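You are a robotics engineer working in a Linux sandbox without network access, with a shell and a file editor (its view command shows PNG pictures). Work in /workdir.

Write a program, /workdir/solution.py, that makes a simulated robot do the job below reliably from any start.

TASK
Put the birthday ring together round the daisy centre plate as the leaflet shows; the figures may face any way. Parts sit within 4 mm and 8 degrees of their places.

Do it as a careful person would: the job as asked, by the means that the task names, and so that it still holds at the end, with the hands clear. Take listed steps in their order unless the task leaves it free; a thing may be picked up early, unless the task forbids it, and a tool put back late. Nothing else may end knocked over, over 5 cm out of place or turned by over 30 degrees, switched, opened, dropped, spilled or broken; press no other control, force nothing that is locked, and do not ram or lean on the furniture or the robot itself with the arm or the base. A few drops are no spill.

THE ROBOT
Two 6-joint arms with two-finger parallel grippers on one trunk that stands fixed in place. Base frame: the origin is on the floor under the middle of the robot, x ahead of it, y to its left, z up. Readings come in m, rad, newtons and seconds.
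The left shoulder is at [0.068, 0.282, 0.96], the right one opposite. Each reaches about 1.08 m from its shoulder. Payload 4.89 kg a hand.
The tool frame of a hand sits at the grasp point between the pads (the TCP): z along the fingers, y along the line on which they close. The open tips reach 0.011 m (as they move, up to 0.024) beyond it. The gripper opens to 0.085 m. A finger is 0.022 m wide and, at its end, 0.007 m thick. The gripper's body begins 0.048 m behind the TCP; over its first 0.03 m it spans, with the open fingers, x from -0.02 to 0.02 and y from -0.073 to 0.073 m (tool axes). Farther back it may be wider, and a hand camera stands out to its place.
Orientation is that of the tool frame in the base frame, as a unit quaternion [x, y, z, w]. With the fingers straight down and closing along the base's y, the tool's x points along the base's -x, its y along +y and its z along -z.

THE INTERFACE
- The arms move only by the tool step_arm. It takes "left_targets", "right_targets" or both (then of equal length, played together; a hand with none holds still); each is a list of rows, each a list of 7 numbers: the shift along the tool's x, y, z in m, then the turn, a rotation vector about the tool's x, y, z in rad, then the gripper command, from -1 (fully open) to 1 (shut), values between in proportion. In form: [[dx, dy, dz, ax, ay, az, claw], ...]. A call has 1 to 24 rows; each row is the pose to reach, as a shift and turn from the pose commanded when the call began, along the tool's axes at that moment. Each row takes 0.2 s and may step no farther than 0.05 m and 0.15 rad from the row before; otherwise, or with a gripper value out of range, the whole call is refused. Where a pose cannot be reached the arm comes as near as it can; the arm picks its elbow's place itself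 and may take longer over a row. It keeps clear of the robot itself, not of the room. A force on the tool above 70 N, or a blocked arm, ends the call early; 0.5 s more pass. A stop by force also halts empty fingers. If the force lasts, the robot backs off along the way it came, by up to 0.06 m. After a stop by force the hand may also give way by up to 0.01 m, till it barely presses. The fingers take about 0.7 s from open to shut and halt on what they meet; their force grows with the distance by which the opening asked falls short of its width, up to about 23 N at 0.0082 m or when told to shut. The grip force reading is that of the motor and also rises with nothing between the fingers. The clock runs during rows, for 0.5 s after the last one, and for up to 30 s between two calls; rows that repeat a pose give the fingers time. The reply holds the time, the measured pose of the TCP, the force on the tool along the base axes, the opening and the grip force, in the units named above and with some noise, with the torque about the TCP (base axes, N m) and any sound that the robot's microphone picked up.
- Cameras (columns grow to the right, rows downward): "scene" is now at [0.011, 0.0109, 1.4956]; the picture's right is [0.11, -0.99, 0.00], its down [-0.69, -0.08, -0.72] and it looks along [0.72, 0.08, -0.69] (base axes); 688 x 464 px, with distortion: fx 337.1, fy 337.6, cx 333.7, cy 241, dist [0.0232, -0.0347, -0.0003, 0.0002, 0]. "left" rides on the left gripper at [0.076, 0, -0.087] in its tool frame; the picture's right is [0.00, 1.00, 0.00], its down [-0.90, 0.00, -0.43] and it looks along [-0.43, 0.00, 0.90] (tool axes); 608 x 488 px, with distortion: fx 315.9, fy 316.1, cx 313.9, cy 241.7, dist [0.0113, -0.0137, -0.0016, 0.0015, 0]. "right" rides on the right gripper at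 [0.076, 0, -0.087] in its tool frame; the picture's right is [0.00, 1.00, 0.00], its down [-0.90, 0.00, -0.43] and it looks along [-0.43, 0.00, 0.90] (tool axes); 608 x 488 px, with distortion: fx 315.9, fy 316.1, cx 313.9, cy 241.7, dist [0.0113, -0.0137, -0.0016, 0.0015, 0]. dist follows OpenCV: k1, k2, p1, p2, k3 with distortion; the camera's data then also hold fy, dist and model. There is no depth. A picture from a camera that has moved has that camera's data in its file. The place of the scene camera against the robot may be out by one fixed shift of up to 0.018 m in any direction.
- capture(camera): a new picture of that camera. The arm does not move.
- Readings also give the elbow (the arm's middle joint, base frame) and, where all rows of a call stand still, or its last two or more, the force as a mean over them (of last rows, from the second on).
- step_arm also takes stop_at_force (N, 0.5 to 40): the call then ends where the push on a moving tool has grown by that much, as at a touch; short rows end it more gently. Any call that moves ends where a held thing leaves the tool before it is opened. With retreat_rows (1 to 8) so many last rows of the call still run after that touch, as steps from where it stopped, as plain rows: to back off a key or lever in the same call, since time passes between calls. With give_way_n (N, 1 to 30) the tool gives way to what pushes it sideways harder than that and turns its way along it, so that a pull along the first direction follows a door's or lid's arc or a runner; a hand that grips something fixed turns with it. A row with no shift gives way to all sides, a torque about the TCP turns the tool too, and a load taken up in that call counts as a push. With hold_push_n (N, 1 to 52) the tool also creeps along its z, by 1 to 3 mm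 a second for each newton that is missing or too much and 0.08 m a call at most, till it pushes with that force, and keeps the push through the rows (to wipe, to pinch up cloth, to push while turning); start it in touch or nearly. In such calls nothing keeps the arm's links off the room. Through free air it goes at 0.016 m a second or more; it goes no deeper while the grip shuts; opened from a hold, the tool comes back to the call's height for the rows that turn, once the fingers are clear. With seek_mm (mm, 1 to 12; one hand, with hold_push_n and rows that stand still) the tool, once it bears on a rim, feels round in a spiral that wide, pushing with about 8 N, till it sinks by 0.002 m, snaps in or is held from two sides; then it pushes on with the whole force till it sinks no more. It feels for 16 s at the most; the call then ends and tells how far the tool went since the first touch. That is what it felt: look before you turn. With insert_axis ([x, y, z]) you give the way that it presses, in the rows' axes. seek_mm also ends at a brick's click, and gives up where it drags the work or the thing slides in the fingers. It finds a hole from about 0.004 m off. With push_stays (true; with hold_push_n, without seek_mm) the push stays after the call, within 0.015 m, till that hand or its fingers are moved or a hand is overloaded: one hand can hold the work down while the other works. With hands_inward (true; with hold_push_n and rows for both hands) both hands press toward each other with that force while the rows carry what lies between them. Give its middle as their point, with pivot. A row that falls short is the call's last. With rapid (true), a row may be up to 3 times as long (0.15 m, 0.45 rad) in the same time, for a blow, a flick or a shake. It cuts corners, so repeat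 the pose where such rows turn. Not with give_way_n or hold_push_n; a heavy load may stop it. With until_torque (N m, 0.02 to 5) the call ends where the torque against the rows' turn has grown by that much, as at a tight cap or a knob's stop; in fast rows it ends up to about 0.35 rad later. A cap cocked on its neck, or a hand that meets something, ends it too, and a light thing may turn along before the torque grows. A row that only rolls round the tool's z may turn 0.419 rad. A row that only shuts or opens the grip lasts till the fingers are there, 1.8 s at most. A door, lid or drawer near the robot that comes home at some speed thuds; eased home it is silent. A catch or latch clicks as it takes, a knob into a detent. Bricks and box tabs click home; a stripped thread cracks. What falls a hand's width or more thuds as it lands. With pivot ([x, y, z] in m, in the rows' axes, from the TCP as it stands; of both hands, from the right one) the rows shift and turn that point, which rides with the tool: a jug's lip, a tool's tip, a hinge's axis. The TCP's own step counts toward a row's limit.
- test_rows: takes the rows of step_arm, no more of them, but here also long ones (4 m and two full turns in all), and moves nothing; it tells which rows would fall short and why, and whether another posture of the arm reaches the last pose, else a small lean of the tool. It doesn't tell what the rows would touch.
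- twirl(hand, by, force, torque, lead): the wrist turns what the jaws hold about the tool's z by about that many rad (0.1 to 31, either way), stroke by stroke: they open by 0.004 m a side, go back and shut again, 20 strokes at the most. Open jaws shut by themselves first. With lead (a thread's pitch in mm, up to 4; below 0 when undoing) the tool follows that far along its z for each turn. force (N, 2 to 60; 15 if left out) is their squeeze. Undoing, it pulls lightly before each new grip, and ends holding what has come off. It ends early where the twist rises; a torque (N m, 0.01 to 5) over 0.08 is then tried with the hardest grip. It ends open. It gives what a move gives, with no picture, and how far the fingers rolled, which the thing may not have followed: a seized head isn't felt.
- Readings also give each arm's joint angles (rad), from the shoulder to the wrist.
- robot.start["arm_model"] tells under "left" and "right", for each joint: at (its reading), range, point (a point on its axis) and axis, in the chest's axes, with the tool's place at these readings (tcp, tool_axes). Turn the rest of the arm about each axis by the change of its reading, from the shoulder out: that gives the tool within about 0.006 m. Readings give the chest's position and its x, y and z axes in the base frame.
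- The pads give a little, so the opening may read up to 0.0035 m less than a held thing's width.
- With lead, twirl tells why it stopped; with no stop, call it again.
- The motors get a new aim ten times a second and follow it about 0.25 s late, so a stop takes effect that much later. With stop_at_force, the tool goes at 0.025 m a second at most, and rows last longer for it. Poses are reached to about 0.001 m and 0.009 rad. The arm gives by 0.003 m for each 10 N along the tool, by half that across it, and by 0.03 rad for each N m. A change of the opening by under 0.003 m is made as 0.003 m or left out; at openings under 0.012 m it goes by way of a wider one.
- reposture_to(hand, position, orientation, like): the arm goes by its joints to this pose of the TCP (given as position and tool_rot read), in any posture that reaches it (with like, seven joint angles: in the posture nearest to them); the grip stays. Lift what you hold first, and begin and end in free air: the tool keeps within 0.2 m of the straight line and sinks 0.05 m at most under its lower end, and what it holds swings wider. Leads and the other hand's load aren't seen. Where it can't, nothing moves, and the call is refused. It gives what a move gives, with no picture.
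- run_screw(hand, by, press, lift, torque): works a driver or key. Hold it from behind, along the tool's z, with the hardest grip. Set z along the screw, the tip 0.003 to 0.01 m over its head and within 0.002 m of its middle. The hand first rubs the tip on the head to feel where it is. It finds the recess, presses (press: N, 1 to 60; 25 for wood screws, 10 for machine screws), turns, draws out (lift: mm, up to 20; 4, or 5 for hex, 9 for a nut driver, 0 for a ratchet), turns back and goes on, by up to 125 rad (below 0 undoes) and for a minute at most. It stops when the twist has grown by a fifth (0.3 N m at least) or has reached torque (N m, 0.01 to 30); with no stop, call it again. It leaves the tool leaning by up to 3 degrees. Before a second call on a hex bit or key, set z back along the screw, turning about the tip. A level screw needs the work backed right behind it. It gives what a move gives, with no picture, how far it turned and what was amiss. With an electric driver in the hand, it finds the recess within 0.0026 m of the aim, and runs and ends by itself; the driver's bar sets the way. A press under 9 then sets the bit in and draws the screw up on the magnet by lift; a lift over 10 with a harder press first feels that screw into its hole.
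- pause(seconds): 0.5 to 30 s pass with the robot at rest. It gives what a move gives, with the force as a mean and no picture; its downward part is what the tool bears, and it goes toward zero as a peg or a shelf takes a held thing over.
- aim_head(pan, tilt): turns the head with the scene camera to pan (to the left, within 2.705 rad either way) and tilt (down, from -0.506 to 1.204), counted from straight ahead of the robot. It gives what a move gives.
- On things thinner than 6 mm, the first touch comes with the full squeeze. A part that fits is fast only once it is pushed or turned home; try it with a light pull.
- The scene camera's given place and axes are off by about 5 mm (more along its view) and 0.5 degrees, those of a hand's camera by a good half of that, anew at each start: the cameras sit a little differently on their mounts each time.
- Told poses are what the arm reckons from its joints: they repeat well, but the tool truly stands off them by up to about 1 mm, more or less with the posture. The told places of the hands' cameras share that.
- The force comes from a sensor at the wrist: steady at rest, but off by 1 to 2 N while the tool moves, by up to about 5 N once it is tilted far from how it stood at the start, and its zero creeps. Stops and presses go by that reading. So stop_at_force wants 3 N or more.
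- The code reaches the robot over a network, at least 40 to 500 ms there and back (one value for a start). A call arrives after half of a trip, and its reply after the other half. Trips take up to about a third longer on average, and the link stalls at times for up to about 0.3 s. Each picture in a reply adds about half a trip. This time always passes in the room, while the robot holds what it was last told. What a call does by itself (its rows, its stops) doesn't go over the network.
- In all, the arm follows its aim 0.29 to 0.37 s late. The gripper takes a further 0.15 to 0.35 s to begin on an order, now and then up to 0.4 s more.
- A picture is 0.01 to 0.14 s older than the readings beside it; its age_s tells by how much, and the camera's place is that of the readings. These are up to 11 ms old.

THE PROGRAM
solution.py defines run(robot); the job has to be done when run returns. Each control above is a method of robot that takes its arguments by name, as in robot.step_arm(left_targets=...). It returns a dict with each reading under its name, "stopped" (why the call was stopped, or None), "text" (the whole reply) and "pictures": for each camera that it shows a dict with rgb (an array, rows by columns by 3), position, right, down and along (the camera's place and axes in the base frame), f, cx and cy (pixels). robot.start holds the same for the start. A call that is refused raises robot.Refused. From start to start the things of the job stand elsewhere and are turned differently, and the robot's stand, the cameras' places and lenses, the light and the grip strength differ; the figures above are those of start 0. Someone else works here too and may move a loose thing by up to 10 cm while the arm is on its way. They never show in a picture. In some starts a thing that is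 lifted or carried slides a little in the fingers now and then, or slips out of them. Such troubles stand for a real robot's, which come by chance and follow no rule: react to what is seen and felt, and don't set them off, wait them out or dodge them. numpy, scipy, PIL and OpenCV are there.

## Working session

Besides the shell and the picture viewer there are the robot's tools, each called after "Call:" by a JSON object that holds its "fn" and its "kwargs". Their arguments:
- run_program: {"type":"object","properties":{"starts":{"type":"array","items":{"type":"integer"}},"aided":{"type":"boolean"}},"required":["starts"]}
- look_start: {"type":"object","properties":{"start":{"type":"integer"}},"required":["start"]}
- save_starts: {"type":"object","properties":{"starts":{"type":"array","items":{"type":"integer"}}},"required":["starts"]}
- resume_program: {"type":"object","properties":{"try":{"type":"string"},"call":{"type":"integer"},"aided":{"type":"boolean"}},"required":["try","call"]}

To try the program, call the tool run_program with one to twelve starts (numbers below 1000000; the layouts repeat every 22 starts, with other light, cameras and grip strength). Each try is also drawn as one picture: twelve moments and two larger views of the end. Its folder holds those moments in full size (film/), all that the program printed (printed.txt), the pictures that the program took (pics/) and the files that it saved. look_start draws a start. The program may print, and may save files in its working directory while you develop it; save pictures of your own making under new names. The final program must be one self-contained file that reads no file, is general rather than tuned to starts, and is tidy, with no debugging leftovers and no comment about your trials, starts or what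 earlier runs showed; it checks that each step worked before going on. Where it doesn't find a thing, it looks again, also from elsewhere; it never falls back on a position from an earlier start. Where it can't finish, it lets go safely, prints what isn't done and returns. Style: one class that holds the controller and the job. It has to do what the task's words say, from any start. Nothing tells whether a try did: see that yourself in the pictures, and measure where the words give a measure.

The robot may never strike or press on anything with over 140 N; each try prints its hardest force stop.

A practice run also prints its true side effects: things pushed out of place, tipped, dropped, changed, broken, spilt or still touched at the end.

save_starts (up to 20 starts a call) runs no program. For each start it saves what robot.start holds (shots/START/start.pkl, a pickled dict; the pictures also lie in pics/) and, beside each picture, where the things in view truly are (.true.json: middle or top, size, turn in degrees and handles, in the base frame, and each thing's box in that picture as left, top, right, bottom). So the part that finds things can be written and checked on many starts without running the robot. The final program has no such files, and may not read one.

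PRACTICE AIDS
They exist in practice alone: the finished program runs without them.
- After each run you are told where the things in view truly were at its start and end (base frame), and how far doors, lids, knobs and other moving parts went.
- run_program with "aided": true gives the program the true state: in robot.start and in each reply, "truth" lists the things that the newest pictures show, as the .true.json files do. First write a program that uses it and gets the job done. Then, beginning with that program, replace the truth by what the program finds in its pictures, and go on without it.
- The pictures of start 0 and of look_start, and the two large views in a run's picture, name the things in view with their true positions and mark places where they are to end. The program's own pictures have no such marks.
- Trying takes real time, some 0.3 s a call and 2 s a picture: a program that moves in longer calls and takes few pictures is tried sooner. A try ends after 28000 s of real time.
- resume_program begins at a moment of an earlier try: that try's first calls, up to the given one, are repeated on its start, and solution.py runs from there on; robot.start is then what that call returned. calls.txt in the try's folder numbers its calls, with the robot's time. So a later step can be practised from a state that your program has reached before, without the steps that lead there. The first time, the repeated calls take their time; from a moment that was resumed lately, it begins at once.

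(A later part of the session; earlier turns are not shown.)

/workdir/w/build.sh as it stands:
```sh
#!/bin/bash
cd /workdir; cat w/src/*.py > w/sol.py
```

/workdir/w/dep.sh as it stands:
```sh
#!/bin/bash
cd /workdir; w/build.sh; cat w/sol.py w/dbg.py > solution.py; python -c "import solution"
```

```bash
cd /workdir/w; cat src/60_class.py
```

```text
# ------------------------------------------------------------------------------------- the job

# What the kit holds, in the order in which it is sought.
KIT = {'rack': 1, 'plate': 1, **dict.fromkeys(RING_ORDER, 1), 'holder': 4, 'fir': 1, 'heart': 1, 'ladybird': 1,
       'daisy': 1, 'candle': 4}
PARK = {'left': np.array([0.42, 0.3, 1.02, 0, 0]), 'right': np.array([0.42, -0.4, 1.02, 0, 0])}
HUB = {'left': (0.62, 0.08), 'right': (0.62, -0.12)}
SURVEY = {
    'left': [(0.715, 0.27, 1.04, 0, 0), (0.85, 0.27, 1.01, 0, 0.2), (0.8, 0.245, 0.975, -1.57, 0),
             (0.9, 0.07, 0.99, 0, 0.3), (0.88, 0.2, 0.94, 2.5, -0.15), (0.78, 0.215, 0.995, 1.57, 0.25),
             (0.7, 0.14, 0.99, 0, -0.4)],
    'right': [(0.715, -0.15, 1.04, 0, 0), (0.85, -0.15, 1.01, 0, 0.2), (0.8, -0.225, 0.975, 1.57, 0),
              (0.72, -0.06, 0.99, 0, -0.4), (0.76, -0.045, 0.995, -1.57, 0.25), (0.86, -0.145, 0.94, -2.3, -0.15)],
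}
LIKELY, SURE = 0.56, 0.7    # marks of a finding
EASY = 4.0          # cost up to which a part is carried straight to its place
MOST_SETBACKS = 12


class RingBuilder:
    """Drives the robot through the job. A step that fails raises RuntimeError, and a new survey follows."""

    def __init__(self, robot):
        self.robot = robot
        self.reading = dict(robot.start)
        self.claw = {hand: -1.0 for hand in HANDS}
        self.mount = {hand: np.zeros(6) for hand in HANDS}
        self.calibrated = False
        self.table = Record(z=0.74, front=0.6, left=0.55, leaflets=[], clutter=np.zeros(MAP.shape[:2], bool))
        self.things = []
        self.load = None
        self.surveys = 0
        self.random = np.random.default_rng(0)

    # --------------------------------------------------------------------------------- moving

    def pose(self, hand):
        return np.array(self.reading[hand + '_position']), Rotation.from_quat(self.reading[hand + '_tool_rot']).as_matrix()

    def stance(self, hand):
        return unwound(hand, stance_of(*self.pose(hand)))

    def follow(self, hand, stances, **options):
        """Play the stances as rows; returns why the arm stopped early, if it did."""
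        position, axes = self.pose(hand)
        for rows in np.array_split(stances, int(np.ceil(len(stances) / 20))):
            turns = Rotation.from_matrix(axes.T @ tool_axes(rows)).as_rotvec()
            targets = np.c_[(rows[:, :3] - position) @ axes, turns, np.full(len(rows), self.claw[hand])]
            self.reading.update(self.robot.step_arm(**{hand + '_targets': targets.tolist()}, **options))
            self.track_load()
            if self.reading['stopped']:
                return self.reading['stopped']
            position, axes = rows[-1, :3], tool_axes(rows[-1])
        return None

    def glide(self, hand, path):
        """Go through free air along the stances, and check that the hand arrived."""
        rows = eased(np.vstack([self.stance(hand), path]), 0.032 if self.load else 0.045, 0.12)
        stopped = self.follow(hand, np.vstack([rows, rows[-1]]))
        if stopped or np.linalg.norm(self.pose(hand)[0] - rows[-1, :3]) > 0.015:
            raise RuntimeError(f'the {hand} hand did not arrive: {stopped or "out of reach"}')

    def feel_down(self, hand, stance, step):
        """Go gently to the stance or to a touch; returns by how much the hand stayed above it."""
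        self.follow(hand, eased(np.array([self.stance(hand), unwound(hand, stance)]), step, 0.05), stop_at_force=5)
        return self.pose(hand)[0][2] - stance[2]

    def set_opening(self, hand, opening):
        self.claw[hand] = float(np.clip(1 - 2 * opening / FULL_OPENING, -1, 1))
        self.reading.update(self.robot.step_arm(**{hand + '_targets': [[0.0] * 6 + [self.claw[hand]]] * 2}))

    def track_load(self):
        """Keep the held part's pose up to date, and notice when it is gone."""
        if self.load:
            load = self.load
            if self.reading[load.hand + '_opening'] < load.width - min(0.006, load.width / 2):
                self.load = None
                raise RuntimeError(f'the {load.thing.kind} slipped out of the fingers')
            position, axes = self.pose(load.hand)
            load.thing.position, load.thing.axes = position + axes @ load.position, axes @ load.axes

    def standing(self, *apart):
        """The known things but for the held one and those named."""
        apart = (*apart, self.load.thing) if self.load else apart
        return [thing for thing in self.things if not any(thing is other for other in apart)]

    def aloft(self, stance, field):
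        """The stance, raised if need be so that the hand and its load clear everything on the table."""
        points = hand_points(0.0)
        if self.load:
            points = np.vstack([points, in_base(self.load, self.load.thing.shape.points)])
        lowest = stance[2] + (points @ tool_axes(stance)[2]).min()
        return raised(stance, max(self.table.z + field.top + 0.015 - lowest, 0))

    def travel(self, hand, goal, opening=None):
        """Go up, across and down to the stance, drawn in toward the robot where reach or room ask for it."""
        if goal is not PARK[hand]:
            self.park(HANDS[1 - HANDS.index(hand)])
        field = make_field(self.standing(), self.table)
        here, goal = self.stance(hand), unwound(hand, goal)
        start, end = self.aloft(here, field), self.aloft(goal, field)
        if start[2] > here[2] + 2 * MM:
            self.glide(hand, [start])
        if opening is not None:
            self.claw[hand] = float(np.clip(1 - 2 * opening / FULL_OPENING, -1, 1))
        line = np.linspace(start, end, 17)
        inward = np.c_[HUB[hand] - line[:, :2], np.zeros((len(line), 3))]
        shares = np.linspace(0, 1, 21)
        trials = (line[:, None] + shares[:, None] * inward[:, None]).reshape(-1, 5)
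        fine = posture(hand, trials).stretch < MOST_STRETCH
        fine &= stance_room(field, hand, trials, self.reading[hand + '_opening']) >= LEAST_ROOM
        if self.load:
            cloud = in_base(self.load, self.load.thing.shape.points[::4])
            fine &= room_around(field, cloud @ np.swapaxes(tool_axes(trials), 1, 2) + trials[:, None, :3], 0.0).min(1) > 0
        needed = np.where(fine.reshape(len(line), -1), shares, 1).min(1)
        needed[[0, -1]] = 0
        pull = ndimage.maximum_filter1d(needed, 5) + 0.03 * (needed.max() > 0)
        self.glide(hand, np.vstack([(line + pull[:, None] * inward)[1:-1], end]))
        if end[2] > goal[2] + MM:
            self.glide(hand, [goal])

    def park(self, hand):
        if np.linalg.norm(self.pose(hand)[0] - PARK[hand][:3]) > 0.03:
            self.travel(hand, PARK[hand], FULL_OPENING)

    # --------------------------------------------------------------------------------- seeing

    def look(self, hand):
        self.reading.update(self.robot.capture(camera=hand))
        self.track_load()
        return self.make_view(hand, self.reading['pictures'][hand], self.reading)

    def make_view(self, hand, picture, reading):
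        left, _, right = np.linalg.svd(np.c_[picture['right'], picture['down'], picture['along']])
        view = Record(hand=hand, told_position=np.array(picture['position']), told_axes=left @ right,
                      focal=np.array([picture['f'], picture.get('fy', picture['f'])]),
                      centre=np.array([picture['cx'], picture['cy']]), distortion=picture.get('dist', np.zeros(5)),
                      tool_position=np.array(reading[hand + '_position']), opening=reading[hand + '_opening'],
                      tool_axes=Rotation.from_quat(reading[hand + '_tool_rot']).as_matrix(),
                      rgb=np.asarray(picture['rgb'], np.float32)[..., :3], nudge=np.zeros(3), likeness={})
        self.aim(view)
        self.balance(view)
        return view

    def aim(self, view):
        """Set the view's place from the camera's calibration, and mask the gripper out of it."""
        mount = self.mount[view.hand]
        view.position = view.told_position + view.told_axes @ mount[:3] + view.nudge
        view.axes = view.told_axes @ Rotation.from_rotvec(mount[3:]).as_matrix()
        view.map_pixels = {}
        gripper = [cloud @ view.tool_axes.T + view.tool_position + view.nudge
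                   for cloud in (*finger_clouds(view.opening), PALM)]
        view.free = (~silhouette(view, gripper, 5 if self.calibrated else 25)).astype(np.float32)

    def balance(self, view):
        """Work out hue, saturation and brightness with the grey of the table as the reference."""
        smooth = cv2.GaussianBlur(view.rgb, (0, 0), 0.7) + 1
        pixels = project(view, grid(np.arange(0.62, 0.98, 0.012), np.arange(-0.34, 0.5, 0.012), [self.table.z]))
        colours = sample(smooth, pixels[sample(view.free, pixels) > 0.99])
        tints = np.log(colours[:, ::2] / colours[:, 1:2])
        grey = (np.abs(tints).max(1) < 0.3) & (colours.max(1) < 250) & (colours.min(1) > 60)
        alike = np.linalg.norm(tints[grey, None] - tints[grey], axis=-1) < 0.04
        reference = np.median(colours[grey][alike[alike.sum(1).argmax()]], 0) if grey.any() else np.full(3, 170.0)
        hue, saturation, value = cv2.split(cv2.cvtColor((smooth / reference).astype(np.float32), cv2.COLOR_RGB2HSV))
        bare = ((saturation < 0.1) & (value > 0.4)) * view.free
        local = (cv2.blur(value * bare, (51, 51)) + 0.02) / (cv2.blur(bare, (51, 51)) + 0.02)
        view.hsv = np.where(hue > 290, hue - 360, hue), saturation, value / local

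    def candidates(self, kind, views, allowed, most):
        """Likely upright poses of a kind of part, by its colour."""
        shape = SHAPES[kind]
        seen = colour_map(views, shape.colour, self.table.z + shape.level)
        inside = section(shape, np.eye(3), shape.level, int(shape.radius / CELL) + 6)
        return [make_thing(kind, (*place, self.table.z), turn('z', angle))
                for place, angle in match_section(seen, allowed, inside, shape.folds, shape.radius, most)]

    def calibrate(self, views, anchors):
        """Adjust the table's height, the cameras' mounts and the anchors' poses until the views agree."""
        spread = np.r_[0.02, np.tile([0.005] * 3 + [0.008] * 3, 2), np.tile([0.02, 0.02, 0.2], len(anchors)), np.full(3 * len(views), 0.25 * MM)]
        so_far = np.zeros(len(spread))
        for search, window in ((0.014, 3.0), (0.005, 2.5), (0, 2.0), (0, 1.5), (0, 1.5)):
            rows, offsets = [np.zeros((0, len(spread)))], [[]]
            for v, view in enumerate(views):
                for a, anchor in enumerate(anchors):
                    scan = scan_edges(anchor, view, anchors[:a] + anchors[a + 1:], 22 if search else 3)
                    if len(scan.points) < 40:
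                        continue
                    slopes = motion_slopes(scan, anchor.position)
                    guess = best_motion(scan, slopes, trial_motions(anchor.shape, search, 4 * search))
                    offset, found = nearest_edges(scan, slopes @ guess, window)
                    row = np.zeros((len(offset), len(spread)))
                    mount, pose, nudge = 1 + 6 * HANDS.index(view.hand), 13 + 3 * a, 13 + 3 * (len(anchors) + v)
                    row[:, 0] = slopes[:, 2]
                    row[:, mount:mount + 6] = -motion_slopes(scan, view.position) @ np.kron(np.eye(2), view.told_axes)
                    row[:, pose:pose + 3] = slopes[:, [0, 1, 5]]
                    row[:, nudge:nudge + 3] = -scan.slope
                    rows.append(row[found])
                    offsets.append(offset[found])
            step = solve(np.vstack(rows), np.concatenate(offsets), spread, so_far)
            so_far += step
            self.table.z += step[0]
            self.mount = {hand: self.mount[hand] + step[1 + 6 * i:7 + 6 * i] for i, hand in enumerate(HANDS)}
            self.calibrated |= not search
            poses, nudges = np.split(step[13:].reshape(-1, 3), [len(anchors)])
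            for anchor, (x, y, angle) in zip(anchors, poses):
                displace(anchor, np.array([x, y, step[0], 0, 0, angle]))
            for view, nudge in zip(views, nudges):
                view.nudge += nudge
                self.aim(view)

    def examine(self, guess, views, others, turns=(0,)):
        """Fit a guessed part to the nearest views that show it; the result carries a mark from 0 to 1."""
        probes = in_base(guess, np.vstack([patch.probes for patch in guess.shape.patches.values()]))
        showing = [view for view in views if in_sight(view, probes, others).mean() > 0.3]
        showing = sorted(showing, key=lambda view: np.linalg.norm(view.position - guess.position))[:5]
        trials = [make_thing(guess.kind, guess.position, turn('z', angle) @ guess.axes) for angle in turns]
        for trial in trials if showing else ():
            motions = trial_motions(trial.shape, 0.005, 0.4 if is_small(trial) else 0.08)
            share, count = fit_edges(trial, showing, others, (0.003, 0.003, 0.001, 0, 0, 0.2), motions)
            trial.mark = share * count / (count + 10) * min(colour_share(trial, showing, others)[0] / 0.5, 1)
        return max(trials, key=lambda trial: trial.mark)

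    def seek(self, kind, views, before):
        """Find the upright parts of a kind: in the ring, where they were before, or by their colour."""
        later = list(KIT)[list(KIT).index(kind) + 1:]
        others = self.things + [thing for thing in before if thing.kind in later and (thing.host or not is_small(thing))]
        turns = np.arange(4) * np.pi / 2 / SHAPES[kind].folds if SHAPES[kind].folds and kind not in ('rack', *RING_ORDER) else (0,)
        for host in self.hosts(kind):
            for frame in quarter_turns(host) if kind in RING_ORDER else [host]:
                trial = self.examine(seat(kind, frame), views, others, turns)
                trial.host = host
                if sits(trial, frame):
                    self.adopt([trial])
        if kind not in self.unseen():
            return
        missing = KIT[kind] - len(self.of_kind(kind))
        vacant = distance_to(height_map(self.standing(*self.of_kind('rack')), self.table.z) > 0) > 0.005
        guesses = [thing for thing in before if thing.kind == kind and not thing.host and is_upright(thing)]
        guesses += self.candidates(kind, views, table_top(self.table) & vacant, missing + 14)
        trials = []
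        for guess in guesses:
            if not any(trial.mark > SURE and clash(guess, trial) for trial in trials):
                trials.append(self.examine(self.settle(guess), views, others, turns))
            if sum(trial.mark > SURE for trial in trials) >= missing:
                break
        self.adopt(trials)

    def take_stock(self, views):
        """Find the table and every part anew."""
        table, before, self.things = self.table, self.things, []
        if not self.calibrated:
            work_area = (MAP[..., 0] > 0.55) & (MAP[..., 0] < 1.12) & (MAP[..., 1] > -0.45)
            before = [anchor for kind in ('rack', 'plate', *RING_ORDER) for anchor in self.candidates(kind, views, work_area, 1)]
            self.calibrate(views, before)
            table.front, table.left, table.leaflets = find_table(views, table.z)
        for kind in KIT:
            self.seek(kind, views, before)
        self.read_ring()
        clouds = [in_base(thing, cloud) for thing in self.things for cloud in thing.shape.corners]
        for view in views:
            view.free = view.free * ~silhouette(view, clouds, 3)
        stray = (colour_map(views, 'tinted', table.z) > 0.6) & table_top(table)
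        stray &= distance_to(height_map(self.things, table.z) > 0) > 0.008
        table.clutter = ndimage.binary_opening(stray, np.ones((4, 4)))

    def settle(self, guess):
        """The guess, upright on the table or, if it is small and within the rack, on the floor of a hole."""
        foot = np.array([*guess.position[:2], self.table.z])
        for rack in self.of_kind('rack') if is_small(guess) else ():
            if depth_outside(rack.shape.solids, (foot[None] + 5 * MM * UP - rack.position) @ rack.axes).min() < 0:
                foot[2] += RACK_FLOOR * MM
        return make_thing(guess.kind, foot, turn('z', heading(guess.axes)))

    def adopt(self, trials):
        """Add the best of the trials to the known things, each place only once."""
        for trial in sorted(trials, key=lambda trial: -trial.mark):
            if trial.kind in self.unseen() and trial.mark > LIKELY and not any(clash(trial, thing) for thing in self.things):
                self.things.append(trial)

    def survey(self):
        """Look over the table with both hands, each time from somewhat different places, until all is found."""
        for _ in range(3):
            views = []
            for hand in HANDS:
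                for stance in SURVEY[hand]:
                    shift = self.random.uniform(-1, 1, 5) * (0.025, 0.04, 0, 0.25, 0) - (0.025, 0, 0, 0, 0)
                    self.travel(hand, stance + shift * (self.surveys > 0), FULL_OPENING)
                    views.append(self.look(hand))
            self.surveys += 1
            self.take_stock(views)
            if not self.unseen():
                return

    def unseen(self):
        return [kind for kind, count in KIT.items() if len(self.of_kind(kind)) < count]

    def confirm(self, thing, view, reach=0.006):
        """Fit a known thing to a close view; False if the view does not bear it out."""
        trial, others = make_thing(thing.kind, thing.position, thing.axes), [t for t in self.things if t is not thing]
        motions = trial_motions(thing.shape, reach, 0.2 if is_small(thing) else 0.06)
        share, count = fit_edges(trial, [view], others, (0.003, 0.003, 0.0004, 0, 0, 0.1), motions)
        if count < 20 or share < (0.45 if colour_share(trial, [view], others)[0] > 0.3 else 0.75):
            return False
        thing.position, thing.axes = trial.position, trial.axes
        return True
```

```bash
cd /workdir/w; cat src/70_job.py
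```

```text
    # --------------------------------------------------------------------------------- the ring

    def of_kind(self, kind):
        return [thing for thing in self.things if thing.kind == kind]

    def hosts(self, kind):
        """The parts of the ring, as far as it is built, that take a part of this kind."""
        return [thing for thing in self.things if thing.kind in TAKEN_BY.get(kind, ()) and (thing.host or thing.kind == 'plate')]

    def vacancies(self, kind):
        return [host for host in self.hosts(kind) if not any(thing.host is host for thing in self.of_kind(kind))]

    def loose(self):
        return [thing for thing in self.standing() if not thing.host and thing.kind not in ('plate', 'rack')]

    def read_ring(self):
        """Turn the plate's frame so that its x points at the yellow piece's place, and note the pieces that are in."""
        pieces = [thing for thing in self.things if thing.kind in RING_ORDER]
        for plate in self.of_kind('plate'):
            plate.axes = max(quarter_turns(plate), key=lambda frame: sum(sits(piece, frame) for piece in pieces)).axes
            for piece in pieces:
                piece.host = plate if sits(piece, plate) else None

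    def next_step(self):
        """The kinds of part in the leaflet's first step that is not done."""
        for kinds in STEPS:
            open_kinds = [kind for kind in kinds if sum(bool(t.host) for t in self.of_kind(kind)) < KIT[kind]]
            if open_kinds:
                return open_kinds
        return []

    # --------------------------------------------------------------------------------- choosing

    def plan(self, thing, starts, goals, host=None, absent=(), hooks=None):
        """The cheapest hand and grip to move the part, for each pair of a start and a goal."""
        if self.load:
            hands, grips = [self.load.hand], [grip_of(self.load)]
        else:
            hands, grips = HANDS, hooks or GRIPS[thing.kind]
        at_start = make_field(self.standing(thing, *absent), self.table)
        at_goal = make_field(self.standing(thing, host, *absent), self.table) if host else at_start
        costs = np.array([grip_costs(at_goal, hand, goals, grips) + [grip.cost for grip in grips]
                          + (0 if self.load else grip_costs(at_start, hand, starts, grips)[:, None]) for hand in hands])
        costs = np.moveaxis(costs.reshape(len(hands), len(starts), len(goals), -1), 0, 2).reshape(len(starts), len(goals), -1)
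        return [[Record(thing=thing, goal=goal, host=host, cost=row[best], hand=hands[best // len(grips)],
                        grip=grips[best % len(grips)], hooked=bool(hooks))
                 for goal, row, best in zip(goals, block, block.argmin(1))] for block in costs]

    def goals(self, kind, host):
        place = seat(kind, host)
        return [place] if kind in RING_ORDER else all_turns(kind, place.position)

    def direct(self, thing, host, absent=()):
        return cheapest(self.plan(thing, [thing], self.goals(thing.kind, host), host, absent)[0])

    def free_places(self, thing):
        """Lists of poses at free places on the table, away from the ring; the handiest place comes first."""
        taken = (height_map(self.standing(thing), self.table.z) > 0) | self.table.clutter
        for plate in self.of_kind('plate'):
            taken |= np.linalg.norm(MAP - plate.position[:2], axis=-1) < RING_OUTER * MM + 0.012
        room = distance_to(taken | ~table_top(self.table))
        cells, spare = MAP[::4, ::4].reshape(-1, 2), room[::4, ::4].ravel()
        small = is_small(thing)
        costs = (np.linalg.norm(cells - (0.76, 0.05), axis=1) + 0.4 * np.linalg.norm(cells - thing.position[:2], axis=1)
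                 - 5 * np.minimum(spare, 0.05 if small else 0.08))
        for cell in nearest_first(cells, np.where(spare > (0.028 if small else 0.04), costs, np.inf), 0.04 if small else 0.02, 30):
            poses = [pose for pose in all_turns(thing.kind, (*cell, self.table.z)) if footprint_room(room, pose) > 0.008]
            if poses:
                yield poses

    def detour(self, thing, host, absent=()):
        """The best move to a free place from which the part can go on to its host; without a host, any free place."""
        best = Record(cost=np.inf)
        for tried, poses in enumerate(self.free_places(thing)):
            moves = self.plan(thing, [thing], poses, None, absent)[0]
            if host and np.isfinite(cheapest(moves).cost):
                for move, onward in zip(moves, self.plan(thing, poses, self.goals(thing.kind, host), host, absent)):
                    move.cost = 2.5 + 0.3 * move.cost + cheapest(onward).cost
            best = cheapest([best, *moves])
            if best.cost < 3 + 0.3 * tried:
                break
        return best

    def in_the_way(self, thing, poses):
        """Loose things that lie where the part is to go."""
        distance = distance_to(height_map(poses, self.table.z) > 0)
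        return [other for other in self.loose() if other is not thing and footprint_room(distance, other) < 0.007]

    def along_table(self, thing, goal, hooks=None):
        """The move that draws the part along the table to the goal, or one that clears its way."""
        way = [make_thing(thing.kind, place, thing.axes) for place in np.linspace(thing.position, goal.position, 4)[1:]]
        fixed = [other for other in self.standing(thing) if other.host or other.kind in ('plate', 'rack')]
        if footprint_room(distance_to(height_map(fixed, self.table.z) > 0), goal) < 0.004:
            return Record(cost=np.inf)
        for blocker in self.in_the_way(thing, way):
            return self.detour(blocker, None)
        return self.plan(thing, [thing], [goal], hooks=hooks)[0][0]

    def draw_nearer(self, piece):
        """A move that brings a piece within reach of a grip, or nearer to that."""
        moves = [Record(cost=np.inf)]
        for bearing in np.radians([0, 24, -24, 180, 156, 204]):
            behind = piece.axes @ turn('z', bearing)[:, 0]
            for length in (0.04, 0.08) if behind[0] > 0.5 else ():
                goal = make_thing(piece.kind, piece.position - length * behind, piece.axes)
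                moves.append(self.along_table(piece, goal, hooks_at(bearing)))
                moves[-1].cost += min(self.holding_cost(piece, goal), 12) + abs(np.sin(bearing))
        return cheapest(moves)

    def holding_cost(self, thing, pose, host=None, absent=()):
        """How awkward it is at best to hold the part in this pose."""
        return self.plan(thing, [pose], [pose], host, absent)[0][0].cost

    def options(self, pairs):
        """Moves that further a step with these pairs of a part and a host, the most fitting first."""
        pieces = [thing for thing, _ in pairs if thing.kind in RING_ORDER]
        for piece in pieces:
            if not np.isfinite(self.holding_cost(piece, piece, absent=self.loose())):
                yield self.draw_nearer(piece)
        moves = [self.direct(thing, host) for thing, host in pairs if not self.in_the_way(thing, [seat(thing.kind, host)])]
        moves.sort(key=lambda move: move.cost)
        for move in moves if pieces else ():
            if move.cost > EASY:
                yield cheapest([move, self.detour(move.thing, move.host)])
        best_for_place = {(move.thing.kind, id(move.host)): move for move in reversed(moves)}
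        yield from sorted((move for move in best_for_place.values() if move.cost <= EASY), key=lambda move: -move.cost)
        for move in () if pieces else moves:
            yield cheapest([move, self.detour(move.thing, move.host)])
        for thing, host in pairs:
            place = seat(thing.kind, host)
            near = sorted((other for other in self.loose() if other is not thing), key=lambda other: min(
                np.linalg.norm(other.position - end.position) for end in (thing, place)) - other.shape.radius)[:4]
            for blocker in self.in_the_way(thing, [place]) or self.hindering(thing, host, near):
                yield self.detour(blocker, None)
        for piece in pieces:
            yield self.draw_nearer(piece)

    def choose_move(self, kinds):
        """The next move of the step: a part into the ring if that goes well, else one that prepares for it."""
        pairs = [(thing, host) for kind in kinds for host in self.vacancies(kind) for thing in self.loose() if thing.kind == kind]
        for move in self.options(pairs):
            if np.isfinite(move.cost):
                return move
        raise RuntimeError('the ' + ' or the '.join(kinds) + (' cannot be reached' if pairs else ' is not found'))

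    def hindering(self, thing, host, near):
        """The fewest of the near things without which the part could be put in."""
        for group in [[other] for other in near] + [near]:
            if np.isfinite(self.direct(thing, host, group).cost) or np.isfinite(self.detour(thing, host, group).cost):
                return group
        return []

    def ring_cost(self, plate):
        """How awkward it is to put the four pieces round a plate in this pose."""
        small = [thing for thing in self.loose() if thing.kind not in RING_ORDER]
        cost = 0
        for index, kinds in enumerate(PIECE_STEPS):
            later = [kind for step in PIECE_STEPS[index + 1:] for kind in step]
            for piece in [piece for kind in kinds for piece in self.of_kind(kind)]:
                absent = small + [thing for thing in self.things if thing.kind not in (*later, 'rack') and not is_small(thing)]
                place = seat(piece.kind, plate)
                cost += min(self.direct(piece, plate, absent).cost, 6 + self.holding_cost(piece, place, plate, absent), 20)
                cost += sum(6 if other.kind in later else other.kind in kinds for other in self.in_the_way(piece, [place]))
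        return cost

    def plate_move(self, plate):
        """A short move of the plate to where the ring has more room, if it lacks that; else None."""
        places = plate.position + grid(*[np.arange(-10, 11) * 0.004] * 2, [0])
        shifts = np.linalg.norm(places - plate.position, axis=1)
        flat = (height_map(self.of_kind('rack'), self.table.z) > 0) | self.table.clutter
        off_table, far = ~table_top(self.table), MAP[..., 0] > 1.0
        crowding = np.maximum(places[:, 0] - 0.895, 0)
        for mask, gap, weight in ((flat, 0.009, 4), (off_table & ~far, 0.002, 2), (off_table & far, 0.03, 1)):
            crowding += weight * np.maximum(RING_OUTER * MM + gap - sample(distance_to(mask), cells_of(places)), 0)
        worthwhile = (shifts < 0.042) & (crowding < crowding[shifts.argmin()] - 0.014)
        for place in nearest_first(places, np.where(worthwhile, crowding + 0.2 * shifts, np.inf), 0.01, 6):
            move = self.along_table(plate, make_thing('plate', place, plate.axes))
            if np.isfinite(move.cost):
                return move
        return None

    def make_room(self, plate):
        """Shift the plate a little if the ring would not fit where it lies, and choose the yellow piece's tenon."""
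        for _ in range(5):
            move = self.plate_move(plate)
            if move:
                self.carry(move)
            if not move or move.thing is plate:
                break
        plate.axes = min(quarter_turns(plate), key=self.ring_cost).axes

    # --------------------------------------------------------------------------------- handling

    def look_down(self, hand, thing, stance, opening):
        """Hold the open hand over the part in this stance and find the part in the picture."""
        for extra in (0.0, 0.05):
            lift = thing.position[2] + thing.shape.height + 0.035 + extra - stance[2] + finger_tip(opening)
            if extra:
                self.glide(hand, [raised(self.stance(hand), extra)])
            else:
                self.travel(hand, raised(stance, lift), opening)
            if self.confirm(thing, self.look(hand)):
                return
        raise RuntimeError(f'the {thing.kind} is not where it was')

    def reach(self, hand, thing, grip):
        """Bring the open fingers down to the part."""
        self.look_down(hand, thing, grip_stance(thing, grip), grip.width + 2 * FINGER_GAP)
        stance = unwound(hand, grip_stance(thing, grip))
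        top = in_base(thing, thing.shape.points)[:, 2].max()
        self.glide(hand, [raised(stance, top + 0.012 + finger_tip(grip.width) - stance[2])])
        if self.feel_down(hand, stance, 0.005) > 0.003:
            raise RuntimeError(f'the fingers met something at the {thing.kind}')

    def grasp(self, hand, thing, grip):
        self.set_opening(hand, 0)
        if not -0.004 < self.reading[hand + '_opening'] - grip.width < 0.003:
            self.set_opening(hand, grip.width + 2 * FINGER_GAP)
            raise RuntimeError(f'the fingers did not close on the {thing.kind}')
        position, axes = self.pose(hand)
        held = grip.axes.T @ (grip.centre - grip.position)
        held[[0, 2]] = ((in_base(thing, grip.centre) - position) @ axes)[[0, 2]]
        thing.host = None
        self.load = Record(hand=hand, thing=thing, width=grip.width, position=held - grip.axes.T @ grip.centre, axes=grip.axes.T)

    def load_stance(self, goal):
        """The stance that brings the held part to the goal."""
        load = self.load
        stance = stance_of(goal.position, goal.axes @ load.axes.T)
        stance[:3] -= tool_axes(stance) @ load.position
        return unwound(load.hand, stance)

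    def check_load(self, view):
        """See how the part really sits in the fingers, where it may have slid down."""
        load = self.load
        thing = make_thing(load.thing.kind, load.thing.position, load.thing.axes)
        frame = turn('z', stance_of(view.tool_position, view.tool_axes)[3])
        slides = grid([0], [0], np.arange(-0.01, 0.0011, 0.0005), [0], [0], [0])
        share, _ = fit_edges(thing, [view], [], (0.0003, 0.0003, 0.001, 0.002, 0.005, 0.005), slides, frame)
        load.position, load.axes = (thing.position - view.tool_position) @ view.tool_axes, view.tool_axes.T @ thing.axes
        self.track_load()
        return share

    def follow_host(self, host, view):
        """Find the host in the view, and take it that what sits on it has moved with it."""
        position, axes = host.position, host.axes
        if not self.confirm(host, view):
            raise RuntimeError(f'the {host.kind} is not where it was')
        change = host.axes @ axes.T
        for thing in self.things:
            if rests_on(thing, host):
                thing.position, thing.axes = host.position + change @ (thing.position - position), change @ thing.axes

    def put(self, goal, host):
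        hand, thing = self.load.hand, self.load.thing
        rim = host.position[2] + host.shape.height - goal.position[2] if host else 0.004
        for _ in range(3):
            self.travel(hand, raised(self.load_stance(goal), rim + 0.022))
            view = self.look(hand)
            self.check_load(view)
            if host:
                self.follow_host(host, view)
                place = seat(thing.kind, host)
                goal = place if thing.kind in RING_ORDER else make_thing(thing.kind, place.position, goal.axes)
            stance = self.load_stance(goal)
            self.glide(hand, [raised(stance, rim + 0.009)])
            if self.feel_down(hand, raised(stance, -2 * MM), 0.002) < (rim - 0.003 if host else 0.014):
                break
        else:
            raise RuntimeError(f'the {thing.kind} does not go in')
        self.release(host)

    def slide(self, goal):
        """Draw the held part along the table to the goal."""
        self.feel_down(self.load.hand, raised(self.load_stance(goal), 0.5 * MM), 0.004)
        self.release(None)

    def pull(self, move):
        """Draw the part toward its goal with the finger tips behind it, and see where it has got to."""
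        stance = grip_stance(move.goal, move.grip)
        self.feel_down(move.hand, stance, 0.004)
        self.feel_down(move.hand, stance + np.r_[0.005 * unit(move.thing.position - move.goal.position), 0, 0], 0.004)
        move.thing.position = move.goal.position
        self.survey()

    def release(self, host):
        """Let go, rise, and see that the part stays where it was put."""
        hand, thing, opening = self.load.hand, self.load.thing, self.load.width + 2 * FINGER_GAP
        self.load = None
        self.set_opening(hand, opening)
        thing.position[2] = seat(thing.kind, host).position[2] if host else self.table.z
        thing.axes = turn('z', heading(thing.axes))
        stance = self.stance(hand)
        self.glide(hand, [raised(stance, thing.position[2] + thing.shape.height + 0.035 - stance[2] + finger_tip(opening))])
        view = self.look(hand)
        if host:
            self.follow_host(host, view)
        if not self.confirm(thing, view) or host and not sits(thing, host):
            raise RuntimeError(f'the {thing.kind} did not stay where it was put')
        thing.host = host

    def carry(self, move):
        self.reach(move.hand, move.thing, move.grip)
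        if move.hooked:
            self.pull(move)
            return
        self.grasp(move.hand, move.thing, move.grip)
        if move.thing.kind == 'plate':
            self.slide(move.goal)
        else:
            self.put(move.goal, move.host)

    def set_down(self):
        """Put the held part on a free place."""
        move = self.detour(self.load.thing, None)
        if not np.isfinite(move.cost):
            raise RuntimeError(f'there is no free place for the {self.load.thing.kind}')
        self.put(move.goal, None)

    def build(self):
        """Work through the leaflet's steps."""
        if self.unseen():
            raise RuntimeError('not found: ' + ', '.join(self.unseen()))
        if not any(thing.host for thing in self.things):
            for plate in self.of_kind('plate'):
                self.make_room(plate)
        for _ in range(60):
            kinds = self.next_step()
            if not kinds:
                return
            self.carry(self.choose_move(kinds))
        raise RuntimeError('the work makes no headway')

    def run(self):
        setbacks = 0
        while setbacks < MOST_SETBACKS:
            try:
                if self.load:
                    self.set_down()
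                self.survey()
                if not self.next_step():
                    break
                self.build()
            except (RuntimeError, self.robot.Refused) as trouble:
                print('Setback:', trouble)
                setbacks += 1
        if self.load:
            self.set_down()
        for hand in HANDS:
            self.park(hand)
        print('Not done: ' + ', '.join(self.next_step()) if self.next_step() else 'The ring is complete.')


def run(robot):
    RingBuilder(robot).run()
```

```bash
cd /workdir/w; cat dbg.py t0.py t10.py t16.py par.sh; nproc; free -g
```

```text
# ======================================================================= debugging wrapper
import pickle, time, traceback
np.set_printoptions(precision=1, suppress=True, linewidth=200)
NAMES = {'daisy centre plate': 'plate', 'brass candle holder': 'holder', 'cream candle': 'candle'}


class Debug(RingBuilder):
    looks = 0
    truth = []
    seen = {}

    def say(self, *a):
        print('%6.1f' % self.reading['clock'], *a)

    def look(self, hand):
        view = super().look(hand)
        self.looks += 1
        self.truth = self.reading.get('truth') or []
        self.truth = self.truth.get('things', []) if isinstance(self.truth, dict) else self.truth
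        self.seen.update({(t['name'], tuple(t['centre'])): t for t in self.truth if t.get('tilt', 0) > 4})
        pic = {k: v for k, v in self.reading['pictures'][hand].items() if k != 'rgb'}
        reading = {k: v for k, v in self.reading.items() if k != 'pictures'}
        ix = lambda t: next((i for i, o in enumerate(self.things) if o is t), None)
        things = [(t.kind, t.position.copy(), t.axes.copy(), ix(t.host)) for t in self.things]
        load = self.load and {**vars(self.load), 'thing': ix(self.load.thing)}
        table = {**vars(self.table), 'clutter': np.packbits(self.table.clutter)}
        import sys
        with open('look%03d.pkl' % self.looks, 'wb') as f:
            pickle.dump(dict(hand=hand, pic=pic, reading=reading, things=things, load=load, mount=self.mount, table=table,
                             calibrated=self.calibrated, why=sys._getframe(1).f_code.co_name), f)
        return view

    def off(self, thing):
        best = None
        for t in self.truth:
            kind = NAMES.get(t['name'], t['name'].split()[0])
            if kind == thing.kind:
                mid = {'holder': 12, 'candle': 34.5, 'fir': 31, 'heart': 24, 'daisy': 26, 'ladybird': 29, 'plate': 10}.get(kind, 10)
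                c = in_base(thing, np.array([-9.5 * (kind in RING_ORDER), 0, mid]) * MM)
                f = max(thing.shape.folds, 1)
                e = np.r_[(c - t['centre']) * 1000, np.degrees(wrap(f * (heading(thing.axes) - np.radians(t.get('yaw', 0)))) / f) * (thing.shape.folds > 0)]
                if best is None or np.linalg.norm(e[:3]) < np.linalg.norm(best[:3]):
                    best, tilt = e, t.get('tilt')
        return '' if best is None else 'err %s tilt %s' % (best, tilt)

    def take_stock(self, views):
        super().take_stock(views)
        self.say('stock z %.4f' % self.table.z, 'unseen', self.unseen(), ' '.join('%s%s%d' % (t.kind[:2], '*' * bool(t.host), t.mark * 100) for t in self.things))
        for t in self.seen.values():
            self.say('  TRUE', t['name'], t['centre'], 'yaw', t['yaw'], 'tilt', t['tilt'], t['foot_top_z'])
        self.seen = {}
        if STOP_UNSEEN and self.unseen():
            raise SystemExit

    def carry(self, move):
        self.say('MOVE', move.thing.kind, move.hand, 'to', move.host.kind if move.host else 'table', 'cost %.1f' % move.cost,
                 move.thing.position[:2] * 1000, move.goal.position[:2] * 1000, np.degrees(grip_stance(move.thing, move.grip)[3:]), np.degrees(grip_stance(move.goal, move.grip)[3:]))
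        super().carry(move)

    def confirm(self, thing, view, *a, **k):
        before = thing.position.copy()
        ok = super().confirm(thing, view, *a, **k)
        self.say('  #%d confirm' % self.looks, thing.kind, ok, getattr(self, 'last_fit', ''), 'moved', (thing.position - before) * 1000, self.off(thing))
        return ok

    def check_load(self, view):
        p, a = self.load.position.copy(), self.load.axes.copy()
        r = super().check_load(view)
        if self.load:
            self.say('  #%d load' % self.looks, r, 'moved', (self.load.position - p) * 1000, np.degrees(Rotation.from_matrix(self.load.axes @ a.T).as_rotvec()), self.off(self.load.thing), 'open %.1f' % (self.reading[self.load.hand + '_opening'] * 1000))
        return r

    def track_load(self):
        load = self.load
        try:
            super().track_load()
        except RuntimeError:
            self.say('  SLIP', load.thing.kind, 'from', load.thing.position * 1000, 'tcp rise %.1f' % ((self.pose(load.hand)[0][2] - self.grasp_z) * 1000), self.reading['stopped'])
            raise

    def grasp(self, hand, thing, grip):
        self.grasp_z = self.pose(hand)[0][2]
        super().grasp(hand, thing, grip)

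    def survey(self):
        self.seen = {}
        super().survey()

    def feel_down(self, hand, stance, step):
        r = super().feel_down(hand, stance, step)
        self.say('  feel %.1f' % (r * 1000), (self.pose(hand)[0] - stance[:3])[:2] * 1000, 'stop' if self.reading['stopped'] else '', np.array(self.reading[hand + '_wrist_force']))
        return r


_fit = fit_edges
def fit_edges(*a, **k):
    r = _fit(*a, **k)
    Debug.last_fit = '%.2f/%d' % r[:2]
    return r


MOST_SETBACKS = 8
STOP_UNSEEN = True


def run(robot):
    try:
        Debug(robot).run()
    except SystemExit:
        print('stopped for study')
import sys,pickle,json,time; sys.path.insert(0,'/workdir/w')
from sol import *
np.set_printoptions(precision=2,suppress=True,linewidth=170)
NAMES={'daisy centre plate':'plate','brass candle holder':'holder','cream candle':'candle'}
def short(n): return NAMES.get(n,n.split()[0])
def truth(s):
    out=[]
    for f in ('scene','left','right'):
        for t in json.load(open(f'/workdir/shots/{s}/pics/000_{f}.true.json'))['things']:
            k=short(t['name']); c=np.array(t['centre']); y=np.radians(t['yaw'])
            if k not in SHAPES: continue
            if k in RING_ORDER: c[:2]+=0.0095*np.array([np.cos(y),np.sin(y)])
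            c[2]=t['foot_top_z'][0]
            if not any(o.kind==k and np.linalg.norm(o.position-c)<.005 for o in out): out.append(make_thing(k,c,turn('z',y)))
    return out
def views(b,s):
    vs=[]
    for h in HANDS:
        for k in range(5):
            d=pickle.load(open(f'/workdir/w/sv{s}/s_{h}{k}.pkl','rb')); vs.append(b.make_view(h,d['pic'],d['last']))
    return vs
def overlay(v,things,sc=2,crop=None,mask=True):
    im=v.rgb[...,::-1].astype(np.uint8).copy()
    if mask:
        e=cv2.morphologyEx(v.free.astype(np.uint8),cv2.MORPH_GRADIENT,np.ones((2,2),np.uint8))>0; im[e]=(255,255,0)
    lo=np.zeros(2,int)
    if crop is not None:
        c,r=crop; lo=np.round(project(v,c)).astype(int)-r
        im=cv2.warpAffine(im,np.float32([[1,0,-lo[0]],[0,1,-lo[1]]]),(2*r,2*r))
    im=cv2.resize(im,None,fx=sc,fy=sc,interpolation=cv2.INTER_CUBIC)
    for t in things:
        sc_=scan_edges(t,v,[o for o in things if o is not t],3)
        if not len(sc_.points): continue
        off,ok=nearest_edges(sc_,0,1.5); ok&=abs(off)<0.9
        for p,o in zip(project(v,sc_.points),ok): cv2.circle(im,tuple(int(round(q*16)) for q in (p-lo+.5)*sc-.5),16,(255,0,0) if o else (255,0,255),-1,cv2.LINE_AA,4)
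    return im
def sheet(ims,cols,fn='/tmp/t.png'):
    ims=list(ims); ims+=[np.zeros_like(ims[0])]*(-len(ims)%cols)
    cv2.imwrite(fn,np.vstack([np.hstack(ims[i:i+cols]) for i in range(0,len(ims),cols)]))
def err(t,tr):
    c=[o for o in tr if o.kind==t.kind]
    if not c: return None
    o=min(c,key=lambda o:np.linalg.norm(o.position-t.position)); f=max(t.shape.folds,1)
    return np.r_[(t.position-o.position)*1000, np.degrees(wrap(f*(heading(t.axes)-heading(o.axes)))/f)*(t.shape.folds>0)]
def old_world(s):
    b=RingBuilder(None); b.mount,b.table,an,nud=pickle.load(open(f'/workdir/w/cal{s}.pkl','rb')); b.calibrated=True
    vs=views(b,s)
    for v,n in zip(vs,nud): v.nudge=n; b.aim(v)
    return b,vs,[make_thing(*a) for a in an]
def probes(shape):
    h=int(shape.radius/CELL)+2; m=section(shape,np.eye(3),shape.level,h)>0.99
    m=cv2.erode(m.astype(np.uint8),np.ones((3,3) if shape.radius>.02 else (1,1),np.uint8))>0
    ij=np.argwhere(m); return np.c_[(ij-h)*CELL,np.full(len(ij),shape.level)]
def view_of(b,f):
    d=pickle.load(open(f,'rb')); pic=d['pic']
    h=min(HANDS,key=lambda h:np.linalg.norm(np.array(d['last'][h+'_position'])-pic['position']))
    return b.make_view(h,pic,d['last'])

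def builder(s):
    l=pickle.load(open(f'/workdir/w/sv{s}/s_left0.pkl','rb'))['last']
    return RingBuilder(Record(start=l,Refused=KeyError))

import glob
def look(run,n,b=None):
    """builder and view at the n-th look of a run"""
    run,=glob.glob('/workdir/runs/%03d_*'%run) if isinstance(run,int) else glob.glob('/workdir/runs/'+run+'*')
    f=glob.glob(run+'/**/look%03d.pkl'%n,recursive=True)[0]; d=pickle.load(open(f,'rb'))
    pics=[p for p in sorted(glob.glob(run+'/pics/*.png'),key=lambda p:int(p.split('/')[-1].split('_')[0])) if not p.split('/')[-1].startswith('000')]
    pic=dict(d['pic'],rgb=cv2.imread(pics[n-1])[...,::-1])
    if b is None:
        b=RingBuilder(Record(start=d['reading'],Refused=KeyError))
        b.mount=d['mount']; b.calibrated=d['calibrated']; b.table=Record(**d['table']); b.table.clutter=np.unpackbits(b.table.clutter)[:MAP[...,0].size].reshape(MAP.shape[:2])>0
        b.things=[make_thing(*t[:3]) for t in d['things']]
        for t,r in zip(b.things,d['things']): t.host=None if r[3] is None else b.things[r[3]]
        if d['load']: b.load=Record(**dict(d['load'],thing=b.things[d['load']['thing']]))
    v=b.make_view(d['hand'],pic,d['reading']); v.why=d['why']; v.truth=d['reading'].get('truth')
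    return b,v
def true_thing(v,t,b):
    ts=[o for o in v.truth if short(o['name'])==t.kind]
    o=min(ts,key=lambda o:np.linalg.norm(o['centre']-t.position)); c=np.array(o['centre']); y=np.radians(o['yaw'])
    if t.kind in RING_ORDER: c[:2]+=0.0095*np.array([np.cos(y),np.sin(y)])
    c[2]=o['foot_top_z'][0]
    r=make_thing(t.kind,c,turn('z',y)); r.tilt=o['tilt']; return r
def target(b,v,kind):
    return min(b.of_kind(kind),key=lambda t:np.linalg.norm((t.position-v.tool_position)[:2]))
def restock(run,n):
    """repeat the survey that begins at look n"""
    b,v=look(run,n); vs=[]
    while len(vs)<13:
        vs.append(look(run,n+len(vs),b)[1]); assert vs[-1].why=='survey'
    return b,vs
def stock(b): return 'unseen %s '%b.unseen()+' '.join('%s%s%d'%(t.kind[:2],'*'*bool(t.host),t.mark*100) for t in b.things)
def surveys(run):
    r,=glob.glob('/workdir/runs/'+run+'*'); ns=[int(f[-7:-4]) for f in sorted(glob.glob(r+'/look*.pkl')) if pickle.load(open(f,'rb'))['why']=='survey']
    return ns[::13]
from t0 import *
class Sim(RingBuilder):
    def carry(self,m):
        st=grip_stance(m.thing,m.grip); en=grip_stance(m.goal,m.grip)
        self.log.append('%s%s:%s%.1f(%d)'%(m.thing.kind[:3],'' if m.host else 'PULL' if m.hooked else '>>',m.hand[0],m.cost,np.degrees(st[4])))
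        m.thing.position,m.thing.axes,m.thing.host=m.goal.position.copy(),m.goal.axes.copy(),m.host
def load(s):
    l=pickle.load(open(f'/workdir/w/sv{s}/s_left0.pkl','rb'))['last']
    b=Sim(Record(start=l,Refused=KeyError)); b.table,th=pickle.load(open(f'st{s}.pkl','rb')); b.things=[make_thing(*t) for t in th]; b.log=[]
    return b
if __name__=='__main__':
  for s in map(int,sys.argv[1:]):
    t0=time.time(); b=load(s)
    try: b.build()
    except RuntimeError as e: b.log.append('ERR '+str(e))
    print(s,'%.0fs'%(time.time()-t0),' '.join(b.log),flush=True)
from t0 import *
for r in sys.argv[1:]:
    for n in surveys(r)[:4]:
        t0=time.time(); b,vs=restock(r,n); b.take_stock(vs); print(r,n,'%.0fs'%(time.time()-t0),stock(b),flush=True)
#!/bin/bash
export OMP_NUM_THREADS=1 OPENBLAS_NUM_THREADS=1
python $1 0 1 2 3 4 5 6 7 8 9 > /tmp/o1 2>&1 & python $1 10 11 12 13 14 15 16 17 18 19 > /tmp/o2 2>&1; wait; cat /tmp/o1 /tmp/o2
2
               total        used        free      shared  buff/cache   available
Mem:               3           0           3           0           0           3
Swap:              0           0           0
```

```bash
cd /workdir; w/dep.sh
```

```text
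(no output)
```

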